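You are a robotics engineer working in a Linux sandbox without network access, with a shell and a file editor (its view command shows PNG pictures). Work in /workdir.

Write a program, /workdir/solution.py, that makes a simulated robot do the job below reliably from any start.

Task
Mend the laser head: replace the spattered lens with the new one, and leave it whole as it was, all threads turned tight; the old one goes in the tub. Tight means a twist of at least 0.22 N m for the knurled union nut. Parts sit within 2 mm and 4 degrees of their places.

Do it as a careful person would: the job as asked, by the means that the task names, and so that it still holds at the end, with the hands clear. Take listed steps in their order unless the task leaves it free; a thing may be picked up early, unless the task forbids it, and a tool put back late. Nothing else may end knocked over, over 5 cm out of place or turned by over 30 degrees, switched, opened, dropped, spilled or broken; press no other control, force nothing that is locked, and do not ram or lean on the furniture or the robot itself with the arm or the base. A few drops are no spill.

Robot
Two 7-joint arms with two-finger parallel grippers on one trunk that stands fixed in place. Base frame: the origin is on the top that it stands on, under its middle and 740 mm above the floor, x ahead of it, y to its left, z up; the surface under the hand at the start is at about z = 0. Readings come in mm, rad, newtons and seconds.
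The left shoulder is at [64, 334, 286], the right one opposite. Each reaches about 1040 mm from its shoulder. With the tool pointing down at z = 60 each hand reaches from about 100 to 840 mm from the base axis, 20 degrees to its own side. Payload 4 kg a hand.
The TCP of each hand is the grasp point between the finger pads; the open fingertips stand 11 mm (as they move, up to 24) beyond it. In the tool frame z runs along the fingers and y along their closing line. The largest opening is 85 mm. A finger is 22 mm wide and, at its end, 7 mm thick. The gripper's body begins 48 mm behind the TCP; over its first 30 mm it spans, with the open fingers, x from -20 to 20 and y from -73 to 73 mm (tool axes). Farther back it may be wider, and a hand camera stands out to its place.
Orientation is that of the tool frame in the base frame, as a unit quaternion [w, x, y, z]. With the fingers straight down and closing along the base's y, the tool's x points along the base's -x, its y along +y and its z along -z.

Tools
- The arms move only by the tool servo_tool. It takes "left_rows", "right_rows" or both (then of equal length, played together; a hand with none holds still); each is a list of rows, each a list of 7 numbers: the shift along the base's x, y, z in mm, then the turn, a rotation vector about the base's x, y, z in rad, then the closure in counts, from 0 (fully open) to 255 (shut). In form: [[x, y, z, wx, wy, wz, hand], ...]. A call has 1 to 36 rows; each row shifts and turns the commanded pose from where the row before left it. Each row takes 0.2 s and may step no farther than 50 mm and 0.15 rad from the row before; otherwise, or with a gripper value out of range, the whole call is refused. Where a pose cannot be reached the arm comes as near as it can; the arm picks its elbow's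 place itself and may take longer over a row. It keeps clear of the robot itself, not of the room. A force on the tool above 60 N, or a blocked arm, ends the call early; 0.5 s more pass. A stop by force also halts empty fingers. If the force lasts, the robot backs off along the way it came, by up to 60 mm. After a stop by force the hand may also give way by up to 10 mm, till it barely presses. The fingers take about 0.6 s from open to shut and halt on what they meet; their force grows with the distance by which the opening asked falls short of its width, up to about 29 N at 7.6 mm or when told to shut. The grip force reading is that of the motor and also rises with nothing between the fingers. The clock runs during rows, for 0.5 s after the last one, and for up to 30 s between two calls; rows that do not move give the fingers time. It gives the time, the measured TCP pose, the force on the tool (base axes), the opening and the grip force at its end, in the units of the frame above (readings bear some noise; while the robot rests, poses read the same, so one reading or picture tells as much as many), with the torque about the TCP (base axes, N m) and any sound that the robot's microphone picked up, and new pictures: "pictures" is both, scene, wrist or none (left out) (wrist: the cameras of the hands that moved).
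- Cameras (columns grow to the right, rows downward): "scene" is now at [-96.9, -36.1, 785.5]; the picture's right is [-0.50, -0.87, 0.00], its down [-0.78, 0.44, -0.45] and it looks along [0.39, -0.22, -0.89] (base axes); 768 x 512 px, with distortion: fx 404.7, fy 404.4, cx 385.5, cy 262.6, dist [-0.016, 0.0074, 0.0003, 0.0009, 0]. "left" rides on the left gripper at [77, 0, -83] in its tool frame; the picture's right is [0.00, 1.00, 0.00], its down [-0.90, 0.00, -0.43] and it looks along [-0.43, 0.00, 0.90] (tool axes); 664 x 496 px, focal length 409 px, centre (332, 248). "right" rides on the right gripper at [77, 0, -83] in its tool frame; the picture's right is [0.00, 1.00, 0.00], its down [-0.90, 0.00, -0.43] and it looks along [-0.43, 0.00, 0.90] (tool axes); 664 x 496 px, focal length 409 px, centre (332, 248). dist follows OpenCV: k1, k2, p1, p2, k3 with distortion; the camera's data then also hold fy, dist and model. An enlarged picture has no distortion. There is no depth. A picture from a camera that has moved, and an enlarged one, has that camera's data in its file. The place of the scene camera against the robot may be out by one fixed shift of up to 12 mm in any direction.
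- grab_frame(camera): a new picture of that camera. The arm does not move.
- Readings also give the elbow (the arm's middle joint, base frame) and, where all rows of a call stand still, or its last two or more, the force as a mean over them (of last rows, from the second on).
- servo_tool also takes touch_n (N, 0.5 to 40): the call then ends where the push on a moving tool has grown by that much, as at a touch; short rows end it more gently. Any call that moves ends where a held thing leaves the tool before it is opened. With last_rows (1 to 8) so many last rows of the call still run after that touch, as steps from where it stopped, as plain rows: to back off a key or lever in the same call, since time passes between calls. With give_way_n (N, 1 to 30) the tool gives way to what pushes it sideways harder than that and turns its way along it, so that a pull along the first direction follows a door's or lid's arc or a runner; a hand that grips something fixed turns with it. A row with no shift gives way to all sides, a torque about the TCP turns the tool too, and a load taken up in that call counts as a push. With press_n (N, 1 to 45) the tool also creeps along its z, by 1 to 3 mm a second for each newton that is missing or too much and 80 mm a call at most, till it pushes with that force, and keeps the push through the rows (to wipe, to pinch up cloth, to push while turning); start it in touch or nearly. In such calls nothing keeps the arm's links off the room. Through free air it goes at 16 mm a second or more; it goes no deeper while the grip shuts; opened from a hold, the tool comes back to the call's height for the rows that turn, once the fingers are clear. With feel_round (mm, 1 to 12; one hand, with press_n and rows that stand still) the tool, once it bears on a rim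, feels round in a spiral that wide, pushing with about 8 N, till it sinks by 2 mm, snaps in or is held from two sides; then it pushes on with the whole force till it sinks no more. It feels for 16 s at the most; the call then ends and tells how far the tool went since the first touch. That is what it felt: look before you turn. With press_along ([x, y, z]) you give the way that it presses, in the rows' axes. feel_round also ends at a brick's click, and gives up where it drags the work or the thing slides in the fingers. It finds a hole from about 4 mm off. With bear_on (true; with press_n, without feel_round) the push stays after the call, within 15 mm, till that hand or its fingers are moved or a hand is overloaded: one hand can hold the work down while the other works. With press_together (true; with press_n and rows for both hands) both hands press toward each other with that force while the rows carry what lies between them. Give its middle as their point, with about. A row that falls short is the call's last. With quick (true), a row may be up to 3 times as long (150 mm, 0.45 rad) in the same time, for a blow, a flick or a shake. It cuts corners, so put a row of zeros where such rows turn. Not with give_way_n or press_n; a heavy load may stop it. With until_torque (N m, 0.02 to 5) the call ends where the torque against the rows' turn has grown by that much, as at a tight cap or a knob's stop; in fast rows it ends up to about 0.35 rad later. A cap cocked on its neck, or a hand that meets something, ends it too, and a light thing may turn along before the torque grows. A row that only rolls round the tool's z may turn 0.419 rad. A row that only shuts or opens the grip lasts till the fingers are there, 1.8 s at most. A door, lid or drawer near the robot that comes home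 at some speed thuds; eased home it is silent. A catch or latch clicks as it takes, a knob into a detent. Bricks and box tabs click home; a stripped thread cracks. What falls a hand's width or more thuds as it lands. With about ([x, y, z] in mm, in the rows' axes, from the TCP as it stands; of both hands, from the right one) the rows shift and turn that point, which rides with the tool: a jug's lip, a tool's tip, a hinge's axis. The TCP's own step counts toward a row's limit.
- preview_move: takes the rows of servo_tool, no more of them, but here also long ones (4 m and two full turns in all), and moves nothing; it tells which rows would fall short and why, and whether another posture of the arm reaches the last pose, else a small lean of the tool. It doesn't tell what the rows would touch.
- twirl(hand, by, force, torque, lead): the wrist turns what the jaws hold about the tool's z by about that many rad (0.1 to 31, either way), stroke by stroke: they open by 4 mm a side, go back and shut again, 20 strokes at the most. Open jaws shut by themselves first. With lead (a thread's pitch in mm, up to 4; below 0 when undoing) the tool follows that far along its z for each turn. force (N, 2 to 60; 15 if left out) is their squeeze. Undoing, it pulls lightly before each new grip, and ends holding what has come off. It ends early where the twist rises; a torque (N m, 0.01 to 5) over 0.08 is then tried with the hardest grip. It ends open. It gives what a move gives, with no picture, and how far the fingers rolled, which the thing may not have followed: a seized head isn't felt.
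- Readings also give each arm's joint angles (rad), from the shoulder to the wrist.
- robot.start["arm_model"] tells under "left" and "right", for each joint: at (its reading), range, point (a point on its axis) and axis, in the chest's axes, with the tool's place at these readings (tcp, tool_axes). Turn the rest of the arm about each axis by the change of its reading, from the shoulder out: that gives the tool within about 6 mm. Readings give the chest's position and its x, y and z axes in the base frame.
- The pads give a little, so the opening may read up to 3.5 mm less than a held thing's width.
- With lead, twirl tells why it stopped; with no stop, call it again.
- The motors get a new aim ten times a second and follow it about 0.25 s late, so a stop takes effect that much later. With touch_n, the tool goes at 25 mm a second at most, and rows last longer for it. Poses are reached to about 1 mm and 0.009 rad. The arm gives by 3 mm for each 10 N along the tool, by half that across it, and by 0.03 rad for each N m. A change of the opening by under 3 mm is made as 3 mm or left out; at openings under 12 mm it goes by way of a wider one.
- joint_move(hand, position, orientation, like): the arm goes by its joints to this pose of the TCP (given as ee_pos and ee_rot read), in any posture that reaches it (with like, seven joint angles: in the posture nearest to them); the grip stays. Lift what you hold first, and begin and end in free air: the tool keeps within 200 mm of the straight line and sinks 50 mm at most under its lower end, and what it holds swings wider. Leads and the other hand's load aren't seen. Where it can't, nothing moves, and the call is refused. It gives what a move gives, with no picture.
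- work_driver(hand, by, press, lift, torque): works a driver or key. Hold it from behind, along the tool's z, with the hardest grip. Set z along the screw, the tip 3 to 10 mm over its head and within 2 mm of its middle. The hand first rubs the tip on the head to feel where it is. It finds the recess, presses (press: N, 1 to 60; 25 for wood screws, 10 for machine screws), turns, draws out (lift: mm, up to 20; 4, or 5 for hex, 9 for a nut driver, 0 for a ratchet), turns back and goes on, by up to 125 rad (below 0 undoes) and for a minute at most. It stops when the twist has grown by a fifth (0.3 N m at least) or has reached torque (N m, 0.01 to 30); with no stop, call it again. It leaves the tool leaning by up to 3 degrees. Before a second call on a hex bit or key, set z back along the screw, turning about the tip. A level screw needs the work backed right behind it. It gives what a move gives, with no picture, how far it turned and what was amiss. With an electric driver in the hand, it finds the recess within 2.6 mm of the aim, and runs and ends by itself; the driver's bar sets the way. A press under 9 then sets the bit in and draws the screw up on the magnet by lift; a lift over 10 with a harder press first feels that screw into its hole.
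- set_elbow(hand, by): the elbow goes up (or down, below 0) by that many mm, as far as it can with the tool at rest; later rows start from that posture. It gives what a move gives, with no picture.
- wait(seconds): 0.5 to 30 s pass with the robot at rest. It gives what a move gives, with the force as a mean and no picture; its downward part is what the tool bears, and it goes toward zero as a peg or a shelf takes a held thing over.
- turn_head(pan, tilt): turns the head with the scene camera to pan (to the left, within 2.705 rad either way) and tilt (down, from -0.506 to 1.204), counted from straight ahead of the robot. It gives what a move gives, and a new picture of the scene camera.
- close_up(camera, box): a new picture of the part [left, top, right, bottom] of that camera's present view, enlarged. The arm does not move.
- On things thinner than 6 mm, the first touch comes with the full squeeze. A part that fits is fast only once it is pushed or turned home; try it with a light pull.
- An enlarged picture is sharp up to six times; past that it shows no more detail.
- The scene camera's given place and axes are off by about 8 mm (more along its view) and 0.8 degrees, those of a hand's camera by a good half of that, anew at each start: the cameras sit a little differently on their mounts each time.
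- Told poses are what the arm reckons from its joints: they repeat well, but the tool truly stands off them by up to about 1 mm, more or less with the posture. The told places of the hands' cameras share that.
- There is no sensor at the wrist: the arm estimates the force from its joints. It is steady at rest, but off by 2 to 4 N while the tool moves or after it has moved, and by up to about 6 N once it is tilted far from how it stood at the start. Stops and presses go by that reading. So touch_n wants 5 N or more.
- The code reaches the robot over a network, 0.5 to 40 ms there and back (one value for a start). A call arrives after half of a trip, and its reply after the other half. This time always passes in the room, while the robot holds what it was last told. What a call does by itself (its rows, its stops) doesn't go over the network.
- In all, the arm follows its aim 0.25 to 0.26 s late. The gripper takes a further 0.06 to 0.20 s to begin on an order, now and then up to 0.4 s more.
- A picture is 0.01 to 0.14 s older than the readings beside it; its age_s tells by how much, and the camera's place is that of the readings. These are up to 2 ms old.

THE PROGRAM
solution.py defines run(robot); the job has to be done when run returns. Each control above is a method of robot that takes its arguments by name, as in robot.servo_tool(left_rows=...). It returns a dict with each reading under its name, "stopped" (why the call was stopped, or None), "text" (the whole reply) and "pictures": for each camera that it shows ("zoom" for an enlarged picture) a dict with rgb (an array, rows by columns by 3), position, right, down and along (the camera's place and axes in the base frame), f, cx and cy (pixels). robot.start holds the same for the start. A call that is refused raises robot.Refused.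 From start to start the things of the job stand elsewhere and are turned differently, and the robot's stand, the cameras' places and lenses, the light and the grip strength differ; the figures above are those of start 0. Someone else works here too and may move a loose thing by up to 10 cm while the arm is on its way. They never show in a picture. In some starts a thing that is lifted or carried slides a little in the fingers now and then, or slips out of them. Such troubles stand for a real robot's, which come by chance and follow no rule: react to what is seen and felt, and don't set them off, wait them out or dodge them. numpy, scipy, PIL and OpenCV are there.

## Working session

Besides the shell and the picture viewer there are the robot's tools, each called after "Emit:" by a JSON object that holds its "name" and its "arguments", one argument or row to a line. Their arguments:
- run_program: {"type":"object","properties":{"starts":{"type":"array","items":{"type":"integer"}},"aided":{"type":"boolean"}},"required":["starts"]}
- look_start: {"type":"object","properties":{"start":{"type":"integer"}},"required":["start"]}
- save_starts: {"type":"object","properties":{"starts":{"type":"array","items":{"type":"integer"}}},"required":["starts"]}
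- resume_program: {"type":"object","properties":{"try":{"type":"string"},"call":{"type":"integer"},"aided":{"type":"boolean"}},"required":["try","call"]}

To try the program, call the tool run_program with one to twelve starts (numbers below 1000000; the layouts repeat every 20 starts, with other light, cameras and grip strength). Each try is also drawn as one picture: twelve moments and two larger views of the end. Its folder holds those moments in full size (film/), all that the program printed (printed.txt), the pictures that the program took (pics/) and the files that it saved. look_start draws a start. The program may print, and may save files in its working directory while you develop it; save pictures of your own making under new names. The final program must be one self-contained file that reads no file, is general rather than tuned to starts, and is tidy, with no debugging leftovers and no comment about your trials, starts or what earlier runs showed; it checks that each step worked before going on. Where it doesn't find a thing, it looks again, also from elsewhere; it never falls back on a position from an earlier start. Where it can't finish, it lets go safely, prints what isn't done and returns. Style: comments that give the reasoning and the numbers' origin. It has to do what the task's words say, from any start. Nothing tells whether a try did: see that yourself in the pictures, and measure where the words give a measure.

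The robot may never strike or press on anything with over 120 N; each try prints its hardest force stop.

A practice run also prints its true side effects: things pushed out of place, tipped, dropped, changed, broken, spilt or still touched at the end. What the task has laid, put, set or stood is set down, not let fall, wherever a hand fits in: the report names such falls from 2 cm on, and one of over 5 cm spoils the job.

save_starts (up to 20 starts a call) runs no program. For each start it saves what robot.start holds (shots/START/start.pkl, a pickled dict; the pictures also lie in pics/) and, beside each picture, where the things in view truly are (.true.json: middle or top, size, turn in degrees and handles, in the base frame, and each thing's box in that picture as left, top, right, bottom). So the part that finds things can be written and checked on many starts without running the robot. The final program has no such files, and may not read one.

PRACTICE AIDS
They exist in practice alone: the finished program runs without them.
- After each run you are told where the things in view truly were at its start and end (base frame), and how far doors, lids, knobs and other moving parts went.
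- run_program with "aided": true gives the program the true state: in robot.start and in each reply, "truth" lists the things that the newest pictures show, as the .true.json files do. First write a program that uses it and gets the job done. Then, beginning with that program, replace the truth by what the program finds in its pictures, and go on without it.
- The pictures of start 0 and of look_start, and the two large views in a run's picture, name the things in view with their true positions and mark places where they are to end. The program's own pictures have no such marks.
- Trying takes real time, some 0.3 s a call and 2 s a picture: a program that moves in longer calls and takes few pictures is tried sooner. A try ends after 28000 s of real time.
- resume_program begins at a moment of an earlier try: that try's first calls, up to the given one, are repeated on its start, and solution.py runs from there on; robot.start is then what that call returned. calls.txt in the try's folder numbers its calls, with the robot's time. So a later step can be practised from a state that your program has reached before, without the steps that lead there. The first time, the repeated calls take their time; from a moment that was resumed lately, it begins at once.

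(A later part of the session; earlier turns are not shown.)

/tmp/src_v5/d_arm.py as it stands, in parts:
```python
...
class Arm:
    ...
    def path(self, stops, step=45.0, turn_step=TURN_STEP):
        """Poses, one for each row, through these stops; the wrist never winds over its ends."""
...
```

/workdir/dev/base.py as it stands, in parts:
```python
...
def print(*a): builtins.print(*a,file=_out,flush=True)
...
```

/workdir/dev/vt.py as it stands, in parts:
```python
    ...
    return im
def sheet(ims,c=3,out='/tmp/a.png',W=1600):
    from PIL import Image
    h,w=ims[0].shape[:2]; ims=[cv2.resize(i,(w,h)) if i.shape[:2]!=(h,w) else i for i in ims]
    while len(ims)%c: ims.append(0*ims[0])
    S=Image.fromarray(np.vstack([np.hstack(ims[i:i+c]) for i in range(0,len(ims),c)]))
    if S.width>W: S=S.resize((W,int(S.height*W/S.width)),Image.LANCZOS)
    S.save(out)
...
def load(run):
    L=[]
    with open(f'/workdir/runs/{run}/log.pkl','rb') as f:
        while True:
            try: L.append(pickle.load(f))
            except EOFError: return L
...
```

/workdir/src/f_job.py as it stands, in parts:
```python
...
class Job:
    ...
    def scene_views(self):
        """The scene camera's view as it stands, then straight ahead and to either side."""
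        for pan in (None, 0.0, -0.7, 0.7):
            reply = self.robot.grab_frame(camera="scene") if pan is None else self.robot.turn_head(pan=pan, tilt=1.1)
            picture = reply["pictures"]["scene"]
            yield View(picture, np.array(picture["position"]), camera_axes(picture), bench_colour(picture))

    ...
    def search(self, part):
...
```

Emit:
{"name": "run_program", "arguments": {
  "starts": [1003,1001,1004],
  "aided": true
}}

```text
start 1003: the program ran to its end; ended at 602 s after 349 calls; force stops 0; side effects: none; picture: runs/033_start1003/film.png
truly, at the start (base frame, mm): new lens middle [198.0, 261.0, 14.0], turned -21.0 degrees; welding nozzle middle [275.0, 100.0, 150.0], turned -90.0 degrees; knurled union nut middle [275.0, 100.0, 114.0], turned -90.0 degrees; used tub top [275.0, -85.0, 4.0], turned -90.0 degrees; laser head leaflet middle [486.0, 160.0, 133.0], turned -86.0 degrees
truly, at the end (base frame, mm): welding nozzle middle [275.0, 100.0, 150.0], turned -103.0 degrees; knurled union nut middle [275.0, 100.0, 114.0], turned 68.0 degrees; spattered lens middle [276.0, -85.0, 12.0], turned -76.0 degrees; used tub top [275.0, -85.0, 4.0], turned -90.0 degrees
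Looking for it, as the new lens slipped out of the fingers.
The laser head is mended.

start 1001: the program ran to its end; ended at 646 s after 402 calls; force stops 0; side effects: none; picture: runs/033_start1001/film.png
truly, at the start (base frame, mm): new lens middle [216.0, 90.0, 13.0], turned -174.0 degrees; welding nozzle middle [275.0, 50.0, 150.0], turned -90.0 degrees; knurled union nut middle [275.0, 50.0, 114.0], turned -90.0 degrees; used tub top [275.0, -135.0, 4.0], turned -90.0 degrees; tub middle [275.0, -135.0, 16.0], turned -90.0 degrees; laser head leaflet middle [574.0, 91.0, 133.0], turned -76.0 degrees; optics pad middle [270.0, 220.0, 3.0], turned -90.0 degrees
truly, at the end (base frame, mm): welding nozzle middle [275.0, 49.0, 150.0], turned -93.0 degrees; knurled union nut middle [275.0, 50.0, 114.0], turned 30.0 degrees; spattered lens middle [276.0, -136.0, 12.0], turned 50.0 degrees; used tub top [275.0, -135.0, 4.0], turned -90.0 degrees
Looking for it, as the nozzle slipped out of the fingers.
Looking for it, as the spattered lens slipped out of the fingers.
The laser head is mended.

start 1004: the program ran to its end; ended at 619 s after 371 calls; force stops 0; side effects: none; picture: runs/033_start1004/film.png
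truly, at the start (base frame, mm): new lens middle [157.0, 242.0, 11.0], turned -123.0 degrees; welding nozzle middle [275.0, 50.0, 150.0], turned -90.0 degrees; knurled union nut middle [275.0, 50.0, 114.0], turned -90.0 degrees; used tub top [275.0, -135.0, 4.0], turned -90.0 degrees; laser head leaflet middle [557.0, 70.0, 133.0], turned -106.0 degrees
truly, at the end (base frame, mm): welding nozzle middle [276.0, 50.0, 150.0], turned -80.0 degrees; knurled union nut middle [275.0, 50.0, 114.0], turned 72.0 degrees; spattered lens middle [276.0, -135.0, 12.0], turned -61.0 degrees; used tub top [275.0, -135.0, 4.0], turned -90.0 degrees
Once more, as the new lens lies otherwise than it seemed.
Looking for it, as the union nut slipped out of the fingers.
The laser head is mended.
```

```bash
cd /workdir; sed -n 175,389p runs/032_start1003/calls.txt | awk '{printf "%s:%s:%s ", $1,$2,$4} END{print ""}'; ls runs/032_start1003/pics | sed -n 60,130p | grep -v json | tr '\n' ' '; ls runs/032_start1003/pics | wc -l
```

```text
175:313.7:close_up 176:317.8:servo_tool 177:317.9:preview_move 178:320.3:servo_tool 179:320.3:close_up 180:321.2:servo_tool 181:323.3:servo_tool 182:324.7:servo_tool 183:326.1:servo_tool 184:326.2:preview_move 185:328.7:servo_tool 186:328.7:grab_frame 187:328.8:close_up 188:329.0:preview_move 189:330.1:servo_tool 190:330.2:grab_frame 191:332.9:servo_tool 192:334.9:servo_tool 193:334.9:close_up 194:335.8:servo_tool 195:338.4:servo_tool 196:339.3:servo_tool 197:340.4:servo_tool 198:340.4:close_up 199:340.7:preview_move 200:345.4:servo_tool 201:346.6:servo_tool 202:346.6:preview_move 203:351.9:servo_tool 204:352.0:grab_frame 205:353.4:servo_tool 206:353.4:close_up 207:354.4:servo_tool 208:356.3:servo_tool 209:357.9:servo_tool 210:359.3:servo_tool 211:359.3:close_up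 212:359.5:preview_move 213:361.0:servo_tool 214:362.1:servo_tool 215:363.6:servo_tool 216:363.7:preview_move 217:369.0:servo_tool 218:370.1:servo_tool 219:370.2:preview_move 220:373.3:servo_tool 221:373.4:grab_frame 222:374.1:preview_move 223:377.1:servo_tool 224:378.5:servo_tool 225:379.3:servo_tool 226:380.1:servo_tool 227:380.9:servo_tool 228:381.7:servo_tool 229:381.9:preview_move 230:384.8:servo_tool 231:384.8:close_up 232:386.4:servo_tool 233:386.6:preview_move 234:389.9:servo_tool 235:389.9:close_up 236:391.8:preview_move 237:396.3:servo_tool 238:397.4:servo_tool 239:397.6:preview_move 240:403.4:servo_tool 241:403.5:grab_frame 242:404.8:servo_tool 243:404.9:close_up 244:406.5:servo_tool 245:409.4:servo_tool 246:410.8:servo_tool 247:412.9:servo_tool 248:412.9:close_up 249:413.1:close_up 250:414.4:preview_move 251:421.1:servo_tool 252:421.2:grab_frame 253:423.4:servo_tool 254:425.3:servo_tool 255:425.3:close_up 256:426.2:servo_tool 257:428.6:servo_tool 258:429.5:servo_tool 259:431.4:servo_tool 260:431.4:close_up 261:432.4:servo_tool 262:432.4:preview_move 263:439.0:servo_tool 264:439.0:grab_frame 265:440.2:servo_tool 266:440.2:close_up 267:441.1:servo_tool 268:443.2:servo_tool 269:444.9:servo_tool 270:446.2:servo_tool 271:446.2:close_up 272:446.5:close_up 273:450.2:set_elbow 274:450.2:preview_move 275:455.8:servo_tool 276:455.8:grab_frame 277:456.8:servo_tool 278:458.9:servo_tool 279:459.0:close_up 280:459.8:servo_tool 281:462.2:servo_tool 282:463.2:servo_tool 283:464.3:servo_tool 284:464.3:close_up 285:464.9:preview_move 286:468.5:servo_tool 287:469.7:servo_tool 288:469.8:preview_move 289:475.5:servo_tool 290:475.5:grab_frame 291:477.8:servo_tool 292:477.9:close_up 293:478.8:servo_tool 294:480.9:servo_tool 295:482.6:servo_tool 296:483.9:servo_tool 297:483.9:close_up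 298:484.2:close_up 299:486.9:servo_tool 300:487.0:close_up 301:487.2:close_up 302:489.7:servo_tool 303:489.7:close_up 304:490.0:close_up 305:492.8:servo_tool 306:492.8:close_up 307:493.0:close_up 308:496.0:servo_tool 309:496.0:close_up 310:496.2:close_up 311:498.9:servo_tool 312:498.9:close_up 313:499.1:close_up 314:501.7:servo_tool 315:501.7:close_up 316:501.9:close_up 317:504.6:servo_tool 318:504.6:close_up 319:504.8:close_up 320:507.3:servo_tool 321:507.4:close_up 322:507.6:close_up 323:510.1:servo_tool 324:510.1:close_up 325:510.4:close_up 326:513.0:servo_tool 327:513.0:close_up 328:513.2:close_up 329:515.7:servo_tool 330:515.8:close_up 331:516.0:close_up 332:518.5:servo_tool 333:518.6:close_up 334:518.8:close_up 335:521.3:servo_tool 336:521.4:close_up 337:521.6:close_up 338:524.1:servo_tool 339:524.1:close_up 340:524.4:close_up 341:526.8:servo_tool 342:526.9:close_up 343:527.1:close_up 344:529.6:servo_tool 345:529.6:close_up 346:529.9:close_up 347:532.3:servo_tool 348:532.3:close_up 349:532.6:close_up 350:535.0:servo_tool 351:535.0:close_up 352:535.3:close_up 353:537.7:servo_tool 354:537.7:close_up 355:537.9:close_up 356:540.5:servo_tool 357:540.6:close_up 358:540.8:close_up 359:543.3:servo_tool 360:543.3:close_up 361:543.6:close_up 362:546.1:servo_tool 363:546.1:close_up 364:546.3:close_up 365:548.8:servo_tool 366:548.8:close_up 367:549.0:close_up 368:551.5:servo_tool 369:551.5:close_up 370:551.7:close_up 371:554.2:servo_tool 372:554.3:close_up 373:554.5:close_up 374:557.0:servo_tool 375:557.0:close_up 376:557.3:close_up 377:559.7:servo_tool 378:559.8:close_up 379:560.0:close_up 380:562.5:servo_tool 381:562.5:close_up 382:562.8:close_up 383:564.0:close_up 384:572.9:servo_tool 385:580.8:servo_tool 386:585.1:servo_tool 387:586.5:servo_tool 388:586.5:preview_move 389:591.9:servo_tool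 
178_zoom.png 183_zoom.png 188_zoom.png 199_left.png 203_zoom.png 208_zoom.png 212_zoom.png 219_left.png 220_zoom.png 224_left.png 227_zoom.png 232_zoom.png 239_right.png 241_zoom.png 246_zoom.png 257_left.png 267_zoom.png 271_zoom.png 278_right.png 280_zoom.png 285_zoom.png 286_zoom.png 290_right.png 293_zoom.png 298_zoom.png 302_right.png 304_zoom.png 310_zoom.png 311_zoom.png 315_right.png 318_zoom.png 323_zoom.png 330_left.png 332_zoom.png 337_zoom.png 338_zoom.png 244
```

View /workdir/runs/032_start1003/film.png

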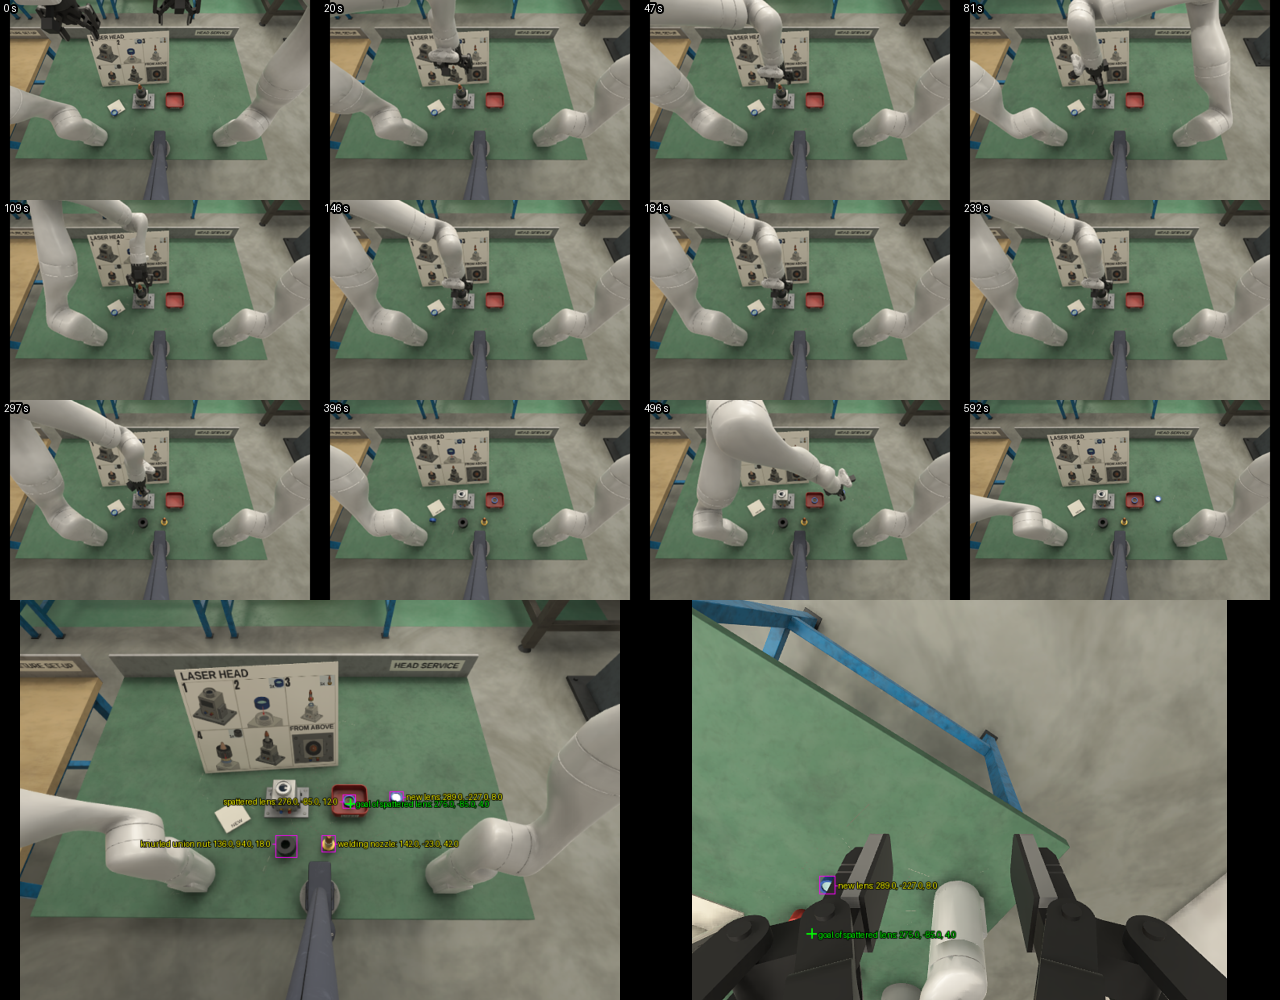

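```bash
cd /workdir; cat > dev/pp.py <<'EOF'
# sheet of a try's own pictures: pp.py RUN first last [cols]
import sys,glob,os,cv2,numpy as np,json
run,a,b=sys.argv[1],int(sys.argv[2]),int(sys.argv[3]); c=int(sys.argv[4]) if len(sys.argv)>4 else 5
fs=[f for f in sorted(glob.glob(f'/workdir/runs/{run}/pics/*.png')) if a<=int(os.path.basename(f).split('_')[0])<=b]
ims=[]
for f in fs:
    im=cv2.resize(cv2.imread(f),(1600//c,1200//c),interpolation=cv2.INTER_AREA); j=json.load(open(f[:-4]+'.json')) if os.path.exists(f[:-4]+'.json') else {}
    cv2.putText(im,os.path.basename(f)[:-4]+' '+str(np.round(j.get('position',j.get('pos',0))).astype(int)),(3,14),0,0.45,(0,255,255),1); ims.append(im)
while len(ims)%c: ims.append(0*ims[0])
cv2.imwrite('/tmp/a.png',np.vstack([np.hstack(ims[i:i+c]) for i in range(0,len(ims),c)]))
EOF
python3 dev/pp.py 032_start1003 239 338; cat runs/032_start1003/pics/337_zoom.json | head -c 600
```

```text
{"position": [283.3, -239.2, 157.8], "right": [-0.9389, -0.3379, -0.066], "down": [-0.329, 0.9371, -0.1162], "along": [0.1011, -0.0874, -0.991], "f": 975.4, "cx": 358.2, "cy": 19.1, "age_s": 0.08}
```

View /tmp/a.png

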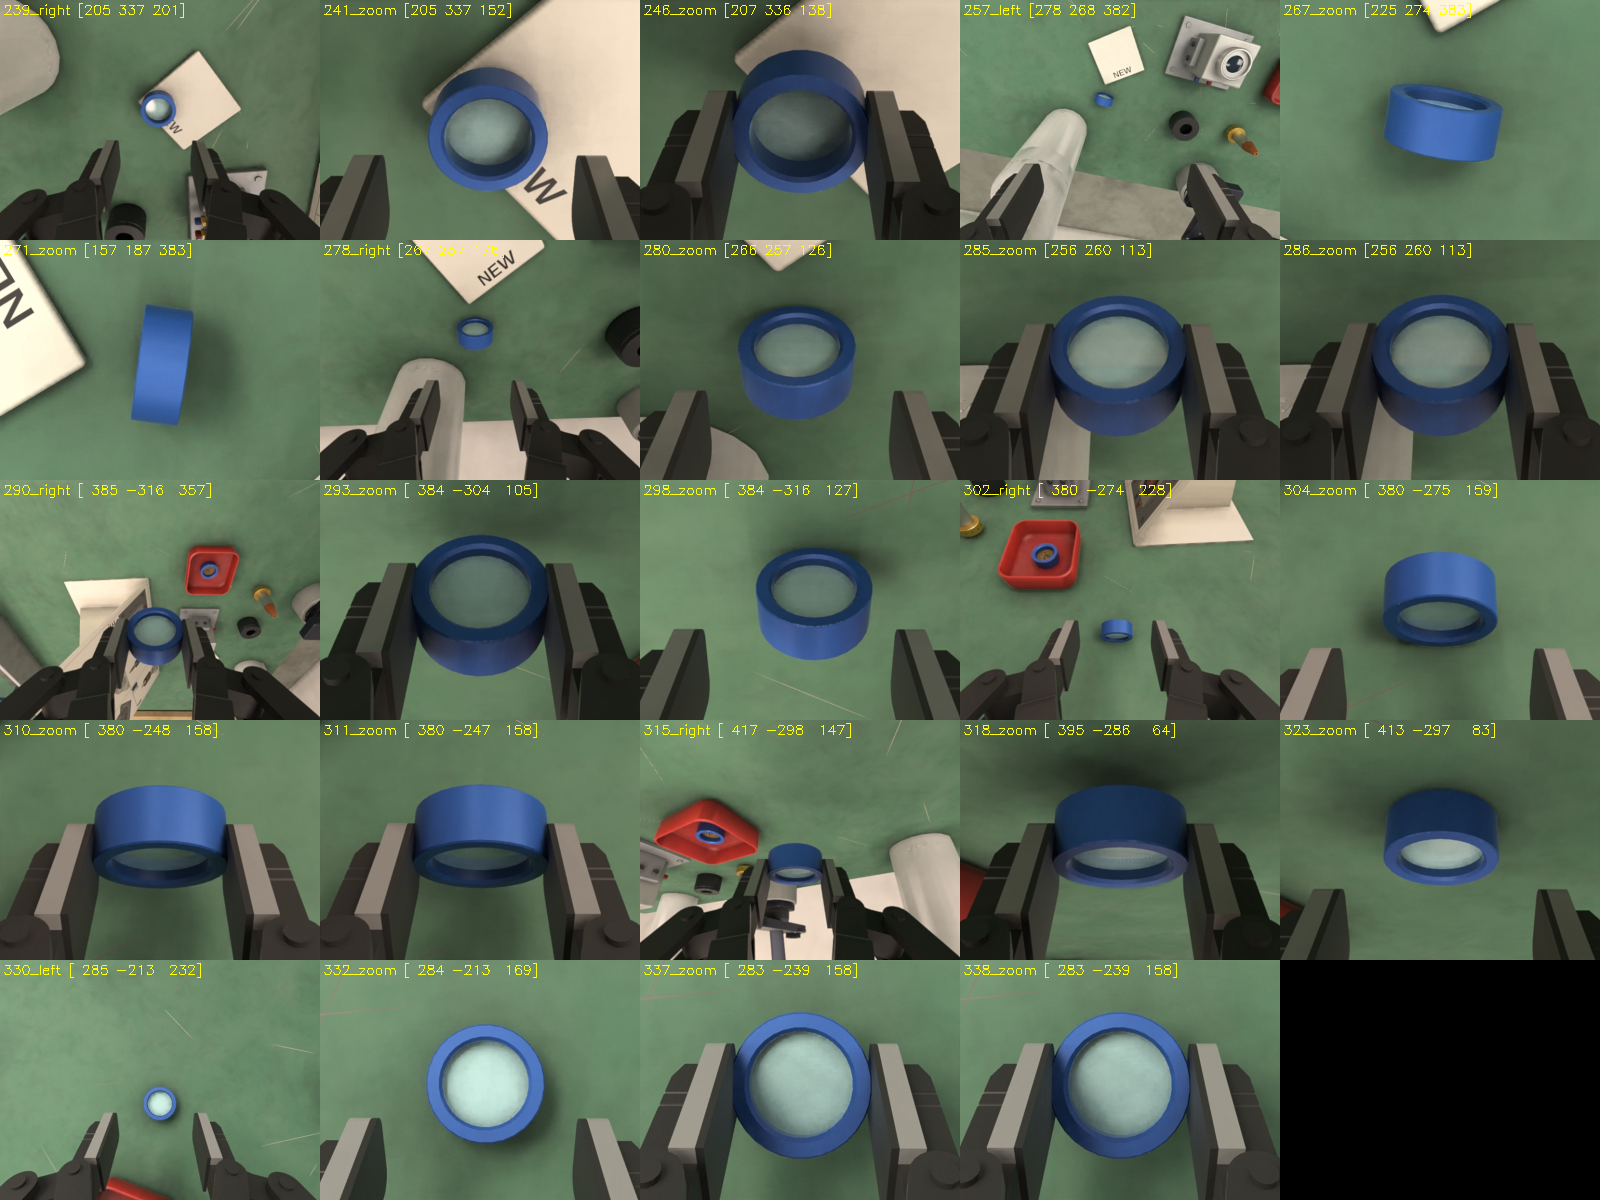

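```bash
cd /workdir; ls runs/032_start1004/pics | grep -v json | tr '\n' ' '; echo; ls runs/032_start1001/pics | grep -v json | tr '\n' ' '; python3 dev/pp.py 032_start1004 130 400 8
```

```text
000_left.png 000_right.png 000_scene.png 005_scene.png 008_left.png 012_left.png 016_left.png 019_left.png 023_left.png 026_zoom.png 030_zoom.png 033_zoom.png 037_zoom.png 045_right.png 048_right.png 052_right.png 056_right.png 059_zoom.png 063_zoom.png 066_zoom.png 070_zoom.png 147_zoom.png 149_zoom.png 152_left.png 156_zoom.png 161_zoom.png 165_zoom.png 171_zoom.png 174_left.png 177_zoom.png 183_zoom.png 187_zoom.png 194_left.png 195_zoom.png 198_left.png 202_zoom.png 207_zoom.png 211_left.png 213_zoom.png 219_zoom.png 220_zoom.png 223_left.png 226_zoom.png 232_zoom.png 236_left.png 238_zoom.png 243_zoom.png 247_zoom.png 249_zoom.png 255_zoom.png 256_zoom.png 260_left.png 262_zoom.png 267_zoom.png 276_left.png 280_zoom.png 284_zoom.png 289_left.png 291_zoom.png 296_zoom.png 297_zoom.png 307_left.png 311_zoom.png 315_zoom.png 319_left.png 321_zoom.png 327_zoom.png 328_zoom.png 337_left.png 341_zoom.png 346_zoom.png 350_left.png 352_zoom.png 357_zoom.png 358_zoom.png 367_left.png 371_zoom.png 375_zoom.png 379_left.png 381_zoom.png 386_zoom.png 387_zoom.png 396_left.png 400_zoom.png 404_zoom.png 408_left.png 410_zoom.png 415_zoom.png 416_zoom.png 420_left.png 423_zoom.png 428_zoom.png 433_left.png 435_zoom.png 440_zoom.png 441_zoom.png 446_left.png 449_zoom.png 454_zoom.png 458_left.png 460_zoom.png 465_zoom.png 470_zoom.png 472_zoom.png 477_zoom.png 478_zoom.png 482_left.png 484_zoom.png 489_zoom.png 493_zoom.png 495_zoom.png 502_zoom.png 555_zoom.png 572_zoom.png 576_left.png 577_zoom.png 
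000_left.png 000_right.png 000_scene.png 005_scene.png 008_left.png 012_left.png 016_left.png 019_left.png 023_left.png 026_zoom.png 030_zoom.png 033_zoom.png 037_zoom.png 046_right.png 049_right.png 053_right.png 057_right.png 060_zoom.png 064_zoom.png 067_zoom.png 071_zoom.png 157_zoom.png 159_zoom.png 167_left.png 171_zoom.png 175_zoom.png 180_zoom.png 185_zoom.png 188_left.png 191_zoom.png 197_zoom.png 201_zoom.png 208_left.png 209_zoom.png 213_left.png 216_zoom.png 221_zoom.png 225_left.png 227_zoom.png 237_left.png 239_zoom.png 244_zoom.png 249_zoom.png 251_zoom.png 256_zoom.png 261_zoom.png 266_zoom.png 271_zoom.png 272_zoom.png 277_left.png 279_zoom.png 284_zoom.png 288_zoom.png 290_zoom.png 296_zoom.png 297_zoom.png 301_left.png 303_zoom.png 308_zoom.png 312_zoom.png 314_zoom.png 325_left.png 329_zoom.png 333_zoom.png 381_zoom.png 405_zoom.png 409_left.png 410_zoom.png 
```

View /tmp/a.png

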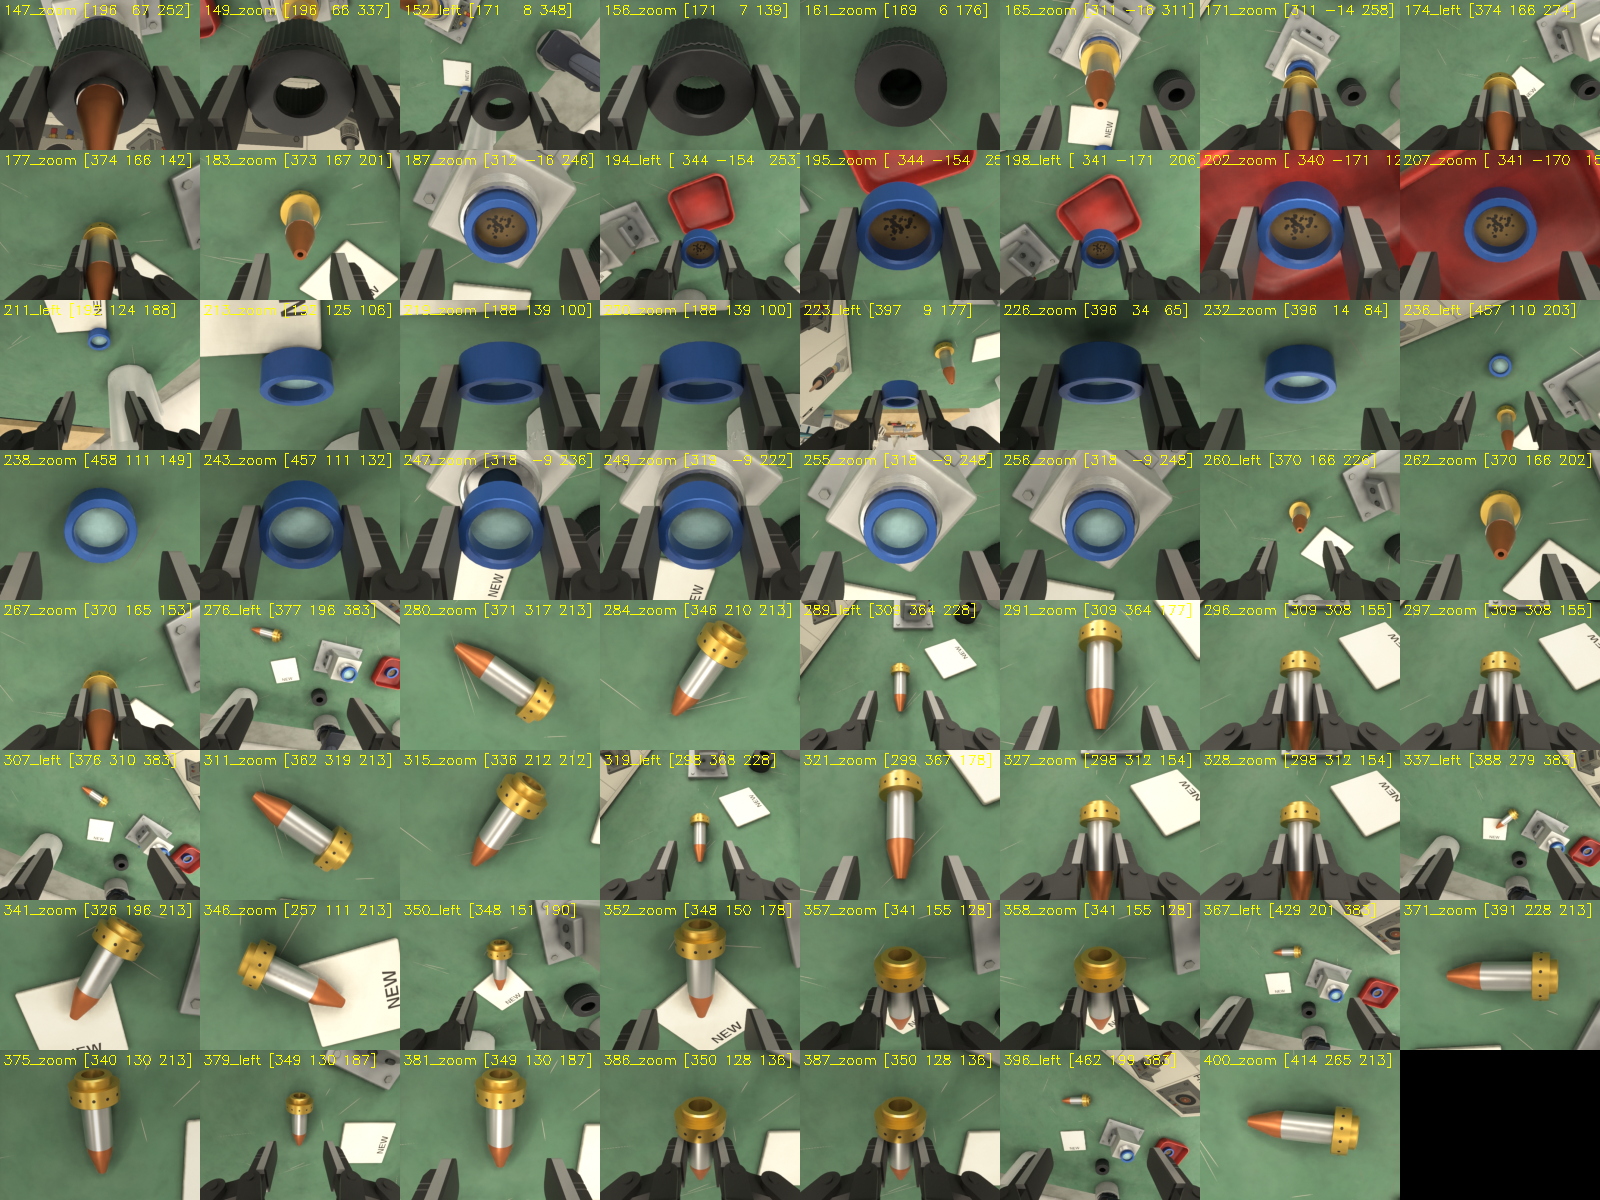

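```bash
cd /workdir; cat > /tmp/m7.py <<'EOF'
import glob,re,numpy as np,collections
np.set_printoptions(suppress=True,precision=1)
H=[]
for f in sorted(glob.glob('/workdir/runs/0*/out.txt')):
    n=int(f.split('/')[-2][:3])
    if n<18 or n in (20,): continue
    cur=None; name=None; forced=False
    for l in open(f):
        m=re.search(r'GRIP (.*?) c ',l)
        if m: name=m.group(1); t=float(l.split()[0])
        m=re.search(r'in hand \[(.*?)\] \[(.*?)\]',l)
        if m:
            g=np.array(m.group(1).split(),float); a=np.array(m.group(2).split(),float)
            if cur is None: cur=dict(run=f.split('/')[-2],name=name,g=[],t0=t)
            cur['g'].append(np.r_[g,a]); cur['t']=t
        if 'FORCED' in l or 'ROUND dropped' in l: cur=None; forced=True
        if ' SEE ' in l or 'SLIP' in l:
            if cur: cur['slip']='SLIP' in l; H.append(cur)
            elif 'SLIP' in l and not forced: H.append(dict(run=f.split('/')[-2],name=l.split('SLIP the ')[1].split(' slipped')[0],g=[],slip=True))
            cur=None; forced=False
C=collections.Counter()
for h in H:
    g=np.array(h['g']); lean=len(g) and abs(g[0][3])>12
    C[(h['name'],'leant' if lean else 'square',h['slip'])]+=1
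    if len(g)>1 and np.abs(g[:,:3]-g[0,:3]).max()>1.5: print(h['run'],h['name'],g[0],'->',g[-1]-g[0],h['slip'])
for k in sorted(C): print(k,C[k])
EOF
python3 /tmp/m7.py | cut -c1-150
```

```text
018_start2 union nut [-0.3 -0.1 41.8  1.5  0. ] -> [-0.5  0.1  0.2  2.5 -0.4] False
018_start3 nozzle [ 0.6  0.  48.4  0.1 -0.1] -> [ 0.1  0.1  1.7 -0.3 -0. ] False
019_start7 new lens [  4.7   0.5  15.  -38.9  -3.2] -> [-8.5 -0.2 17.3 51.1  1.7] False
023_start0 nozzle [ 26.9  -0.1  43.2 -41.6   0.2] -> [ 2.2  0.1  3.1  0.9 -0.3] False
023_start0 union nut [  9.   -0.7   5.7 -30.2   3.4] -> [  1.4   0.9   1.6 -11.   -4.1] False
023_start6 nozzle [ 33.3  -0.3   3.  -51.1   0.9] -> [-3.1  0.5 -2.5  9.8 -2.2] False
023_start6 union nut [-13.1   0.2  26.7  43.2  -0.5] -> [-3.9  0.5  2.1  1.1 -0.9] False
025_start3 nozzle [-36.9  -0.1  12.8  56.5   0. ] -> [-0.4  0.2  2.9  0.5 -0.3] False
030_start3 nozzle [ 27.4  -0.   43.5 -41.4   0.1] -> [-4.9 -0.1  5.5  4.  -0. ] False
031_start3 new lens [  8.3   0.   28.8 -32.7   0.1] -> [ 2.   0.   1.7 -4.4 -0.5] False
033_start1001 union nut [-0.5  0.1 41.5  0.1 -0.3] -> [-0.3 -0.1  5.   1.1  0.2] False
033_start1003 nozzle [ 0.8 -0.  48.5  0.2  0.1] -> [ 0.4  0.   1.7 -0.1 -0.1] False
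033_start1004 new lens [  7.3  -0.   29.2 -32.5   0.4] -> [ 1.4 -1.   3.1  2.3  3.9] False
('new lens', 'leant', False) 7
('new lens', 'leant', True) 1
('new lens', 'square', False) 35
('new lens', 'square', True) 3
('nozzle', 'leant', False) 20
('nozzle', 'leant', True) 2
('nozzle', 'square', False) 61
('nozzle', 'square', True) 8
('spattered lens', 'leant', False) 1
('spattered lens', 'square', False) 30
('spattered lens', 'square', True) 1
('union nut', 'leant', False) 12
('union nut', 'leant', True) 1
('union nut', 'square', False) 56
('union nut', 'square', True) 9
```

```bash
cd /workdir; python3 dev/pp.py 032_start1001 157 180 4; sed -n 130,150p runs/032_start1001/calls.txt | tr '\n' ';'; cp /tmp/a.png /tmp/b.png; python3 dev/pp.py 032_start1001 301 410 4; python3 -c "
import cv2,numpy as np
cv2.imwrite('/tmp/a.png',np.vstack([cv2.imread('/tmp/b.png'),cv2.imread('/tmp/a.png')]))"
```

```text
130 274.1 s set_elbow;131 274.1 s preview_move;132 277.5 s servo_tool;133 278.8 s servo_tool;134 278.9 s preview_move;135 282.2 s servo_tool;136 282.2 s grab_frame;137 284.5 s servo_tool;138 284.6 s preview_move;139 286.3 s servo_tool;140 286.3 s close_up;141 288.2 s servo_tool;142 288.4 s preview_move;143 292.1 s servo_tool;144 292.1 s close_up;145 295.3 s servo_tool;146 295.4 s preview_move;147 297.8 s servo_tool;148 297.8 s close_up;149 298.6 s servo_tool;150 302.1 s servo_tool;
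```

View /tmp/a.png

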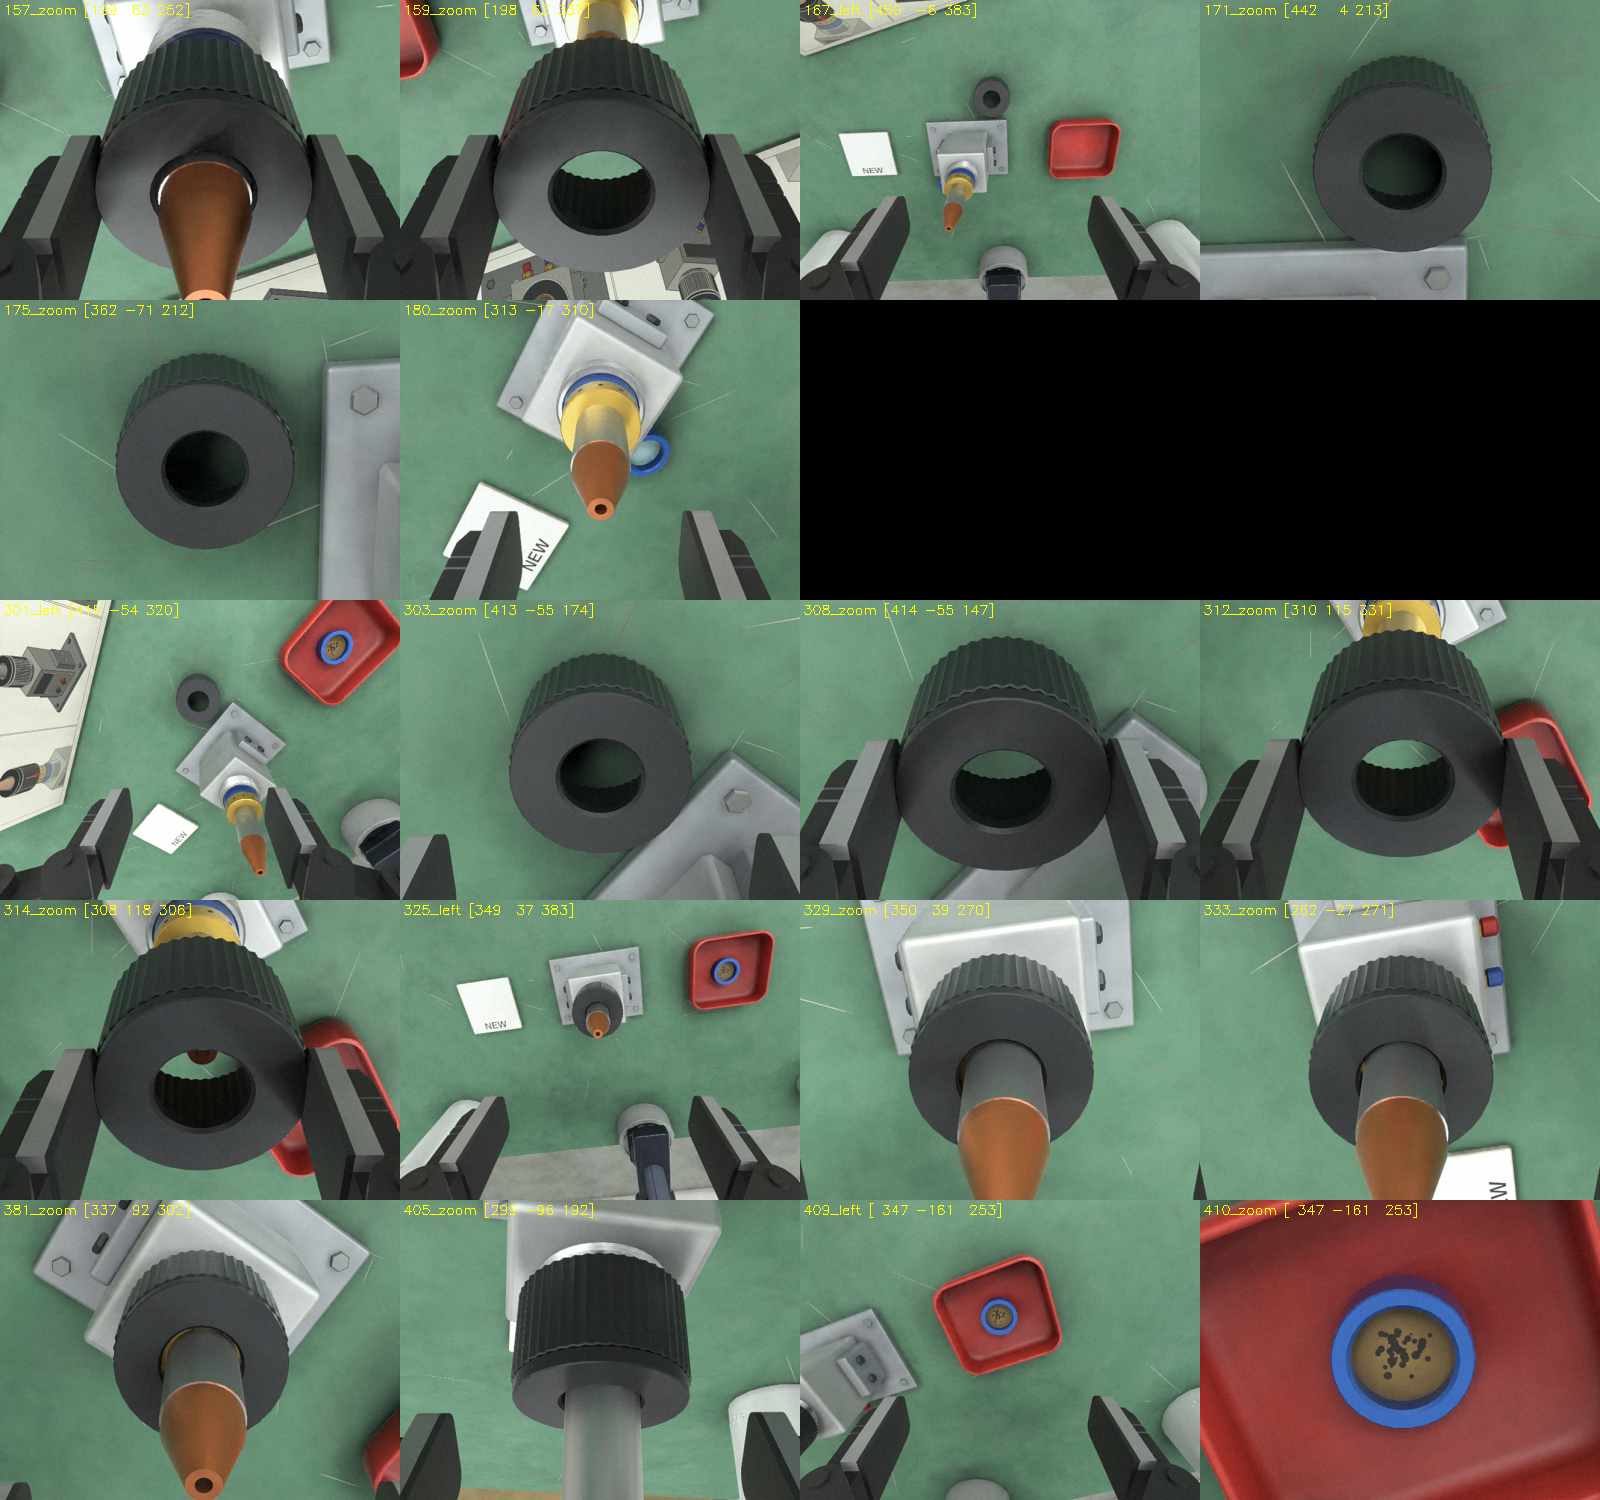

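```bash
cd /workdir; sed -n 262,300p runs/032_start1001/calls.txt | tr '\n' ';'; cat runs/032_start1001/printed.txt; ls runs/032_start1001/film; for k in 308 312 314; do cat runs/032_start1001/pics/${k}_zoom.json; echo; done; grep -E "on head|tip |stroke" runs/033_start1001/out.txt runs/033_start1004/out.txt | cut -c1-140
```

```text
262 415.2 s servo_tool;263 415.2 s grab_frame;264 416.6 s servo_tool;265 416.6 s close_up;266 417.4 s servo_tool;267 419.9 s servo_tool;268 421.4 s servo_tool;269 422.8 s servo_tool;270 422.8 s close_up;271 423.0 s preview_move;272 428.1 s servo_tool;273 428.8 s servo_tool;274 428.8 s close_up;275 430.5 s servo_tool;276 430.5 s close_up;277 431.4 s servo_tool;278 439.1 s servo_tool;279 440.0 s servo_tool;280 440.8 s servo_tool;281 441.9 s servo_tool;282 443.4 s servo_tool;283 444.5 s servo_tool;284 444.6 s preview_move;285 447.4 s servo_tool;286 447.4 s grab_frame;287 450.3 s servo_tool;288 450.4 s preview_move;289 451.9 s servo_tool;290 451.9 s close_up;291 454.1 s servo_tool;292 454.1 s preview_move;293 457.5 s servo_tool;294 457.5 s close_up;295 461.0 s servo_tool;296 461.1 s preview_move;297 466.6 s servo_tool;298 470.1 s servo_tool;299 472.7 s servo_tool;300 473.4 s servo_tool;Looking for it, as the union nut slipped out of the fingers.
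Once more, as the left arm did not get where it should.
Looking for it, as the union nut slipped out of the fingers.
The laser head is mended.
00_0s.png
01_21s.png
02_48s.png
03_79s.png
04_105s.png
05_140s.png
06_176s.png
07_232s.png
08_295s.png
09_391s.png
10_494s.png
11_613s.png
{"position": [413.6, -54.6, 146.6], "right": [-0.7835, -0.6213, 0.0125], "down": [-0.5531, 0.7064, 0.4417], "along": [-0.2832, 0.3392, -0.8971], "f": 785.0, "cx": 341.6, "cy": 121.3, "age_s": 0.03}
{"position": [310.5, 115.0, 330.9], "right": [0.8748, -0.4845, 0.0], "down": [-0.4392, -0.793, 0.4222], "along": [-0.2045, -0.3695, -0.9064], "f": 787.3, "cx": 338.7, "cy": 121.9, "age_s": 0.028}
{"position": [308.0, 117.8, 306.1], "right": [0.875, -0.4832, 0.0289], "down": [-0.4462, -0.782, 0.4351], "along": [-0.1877, -0.3936, -0.9], "f": 810.8, "cx": 337.0, "cy": 135.0, "age_s": 0.032}
runs/033_start1001/out.txt: 123.2 #73 tip [275.2  49.2 143.2] [-1.2  1.1 -0.3]
runs/033_start1001/out.txt: 374.6 #228 on head new lens 0.55 [-1.9  0.3  0.3]
runs/033_start1001/out.txt: 459.4 #298 on head nozzle 0.08 [-1.1  0.9 -0.5]
runs/033_start1001/out.txt: 490.0 #322 on head union nut 0.3 [-1.4  0.2 -0.1]
runs/033_start1001/out.txt: 500.7 #330 tip [275.1  47.7 143.3] [-0.6 -0.5  1. ]
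runs/033_start1001/out.txt: 512.0 #336 stroke False 21.27 [ 0.05 -0.13 -0.05] [-0.1 -0.9 -0.1]
runs/033_start1001/out.txt: 530.4 #342 stroke False 16.47 [ 0.01 -0.39 -0.01] [ 0.8  0.  -0.6]
runs/033_start1001/out.txt: 549.1 #348 stroke False 11.68 [ 0.02 -0.17  0.  ] [ 2.6  0.6 -0.4]
runs/033_start1001/out.txt: 567.3 #354 stroke False 6.88 [ 0.18 -0.23 -0.11] [ 2.1  1.2 -3.2]
runs/033_start1001/out.txt: 589.7 #360 stroke False 2.08 [-0.11 -0.09  0.02] [0.4 2.9 6.3]
runs/033_start1001/out.txt: 604.2 #366 stroke True 1.15 [-0.07 -0.1  -0.23] [-1.6  0.8 -0.7]
runs/033_start1004/out.txt: 124.6 #73 tip [274.7  49.7 144. ] [1.9 0.  1.1]
runs/033_start1004/out.txt: 368.3 #225 on head new lens 0.53 [ 0.9 -0.6  1.9]
runs/033_start1004/out.txt: 390.3 #248 on head nozzle 0.62 [ 1.8 -0.9 -0.1]
runs/033_start1004/out.txt: 457.2 #297 on head union nut 1.54 [1.4 0.4 0.6]
runs/033_start1004/out.txt: 468.3 #305 tip [275.5  50.5 144.1] [ 1.5 -1.  -1.2]
runs/033_start1004/out.txt: 480.3 #311 stroke False 23.15 [-0.02  0.29 -0.07] [ 1.6 -3.7  0.1]
runs/033_start1004/out.txt: 501.9 #317 stroke False 18.35 [-0.14  0.04  0.  ] [ 0.6 -3.9  0. ]
runs/033_start1004/out.txt: 520.8 #323 stroke False 13.54 [-0.18  0.33 -0.14] [ 1.6 -3.9 -0.5]
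runs/033_start1004/out.txt: 534.5 #329 stroke True 12.83 [-0.23  0.28  0.  ] [1.  1.8 0.3]
runs/033_start1004/out.txt: 552.3 #335 stroke False 8.03 [ 0.09  0.23 -0.06] [-2.  -1.7 -1.3]
runs/033_start1004/out.txt: 574.7 #341 stroke False 3.23 [-0.09  0.18 -0.02] [-0.8 -0.3  7.7]
runs/033_start1004/out.txt: 588.3 #347 stroke True 2.87 [-0.25 -0.02 -0.52] [0.  1.3 0.5]
```

```bash
cd /workdir; sed -n 118,262p runs/032_start1001/calls.txt | awk '{d=$2-p; p=$2; printf "%s:%s(%.1f) ", $1,substr($4,1,5),d} END{print ""}'; python3 dev/pp.py 032_start1001 185 297 6
```

```text
118:servo(253.3) 119:servo(0.7) 120:servo(7.5) 121:servo(0.7) 122:servo(1.1) 123:servo(1.1) 124:servo(1.1) 125:servo(0.7) 126:servo(1.7) 127:close(0.0) 128:servo(2.5) 129:close(0.2) 130:set_e(3.5) 131:previ(0.0) 132:servo(3.4) 133:servo(1.3) 134:previ(0.1) 135:servo(3.3) 136:grab_(0.0) 137:servo(2.3) 138:previ(0.1) 139:servo(1.7) 140:close(0.0) 141:servo(1.9) 142:previ(0.2) 143:servo(3.7) 144:close(0.0) 145:servo(3.2) 146:previ(0.1) 147:servo(2.4) 148:close(0.0) 149:servo(0.8) 150:servo(3.5) 151:servo(1.1) 152:servo(1.3) 153:close(0.2) 154:previ(0.4) 155:servo(1.9) 156:grab_(0.0) 157:servo(1.3) 158:servo(2.0) 159:close(0.0) 160:servo(0.8) 161:servo(2.4) 162:servo(0.9) 163:servo(1.5) 164:close(0.0) 165:servo(1.2) 166:previ(0.2) 167:servo(1.7) 168:close(0.0) 169:servo(0.8) 170:servo(2.1) 171:servo(1.1) 172:servo(1.3) 173:previ(0.2) 174:servo(2.3) 175:grab_(0.0) 176:close(0.0) 177:previ(0.3) 178:servo(1.1) 179:grab_(0.0) 180:servo(1.3) 181:servo(1.9) 182:close(0.0) 183:servo(0.9) 184:servo(2.5) 185:servo(0.9) 186:servo(1.1) 187:close(0.0) 188:servo(0.9) 189:previ(0.1) 190:servo(2.1) 191:grab_(0.0) 192:servo(3.2) 193:close(0.0) 194:servo(0.8) 195:servo(2.9) 196:servo(0.8) 197:servo(0.9) 198:servo(2.3) 199:servo(0.7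) 200:previ(0.1) 201:servo(5.1) 202:grab_(0.0) 203:servo(1.9) 204:close(0.0) 205:servo(0.8) 206:servo(2.1) 207:servo(1.4) 208:servo(1.3) 209:close(0.0) 210:previ(0.2) 211:servo(6.0) 212:servo(0.7) 213:close(0.0) 214:servo(1.2) 215:close(0.0) 216:servo(0.8) 217:servo(1.8) 218:servo(0.8) 219:servo(0.7) 220:close(0.0) 221:servo(0.8) 222:servo(1.9) 223:servo(0.7) 224:servo(0.7) 225:close(0.0) 226:servo(0.8) 227:servo(1.8) 228:servo(0.8) 229:servo(0.7) 230:close(0.0) 231:servo(0.8) 232:servo(2.2) 233:servo(0.9) 234:servo(1.1) 235:close(0.0) 236:close(0.2) 237:servo(1.3) 238:previ(0.0) 239:servo(2.3) 240:grab_(0.0) 241:servo(1.1) 242:close(0.0) 243:servo(0.9) 244:servo(3.5) 245:servo(1.8) 246:servo(1.3) 247:close(0.0) 248:previ(0.2) 249:servo(2.9) 250:servo(0.7) 251:close(0.1) 252:servo(1.2) 253:close(0.0) 254:servo(0.8) 255:servo(2.1) 256:servo(0.9) 257:servo(1.5) 258:close(0.0) 259:close(0.2) 260:servo(1.2) 261:previ(0.1) 262:servo(1.3) 
```

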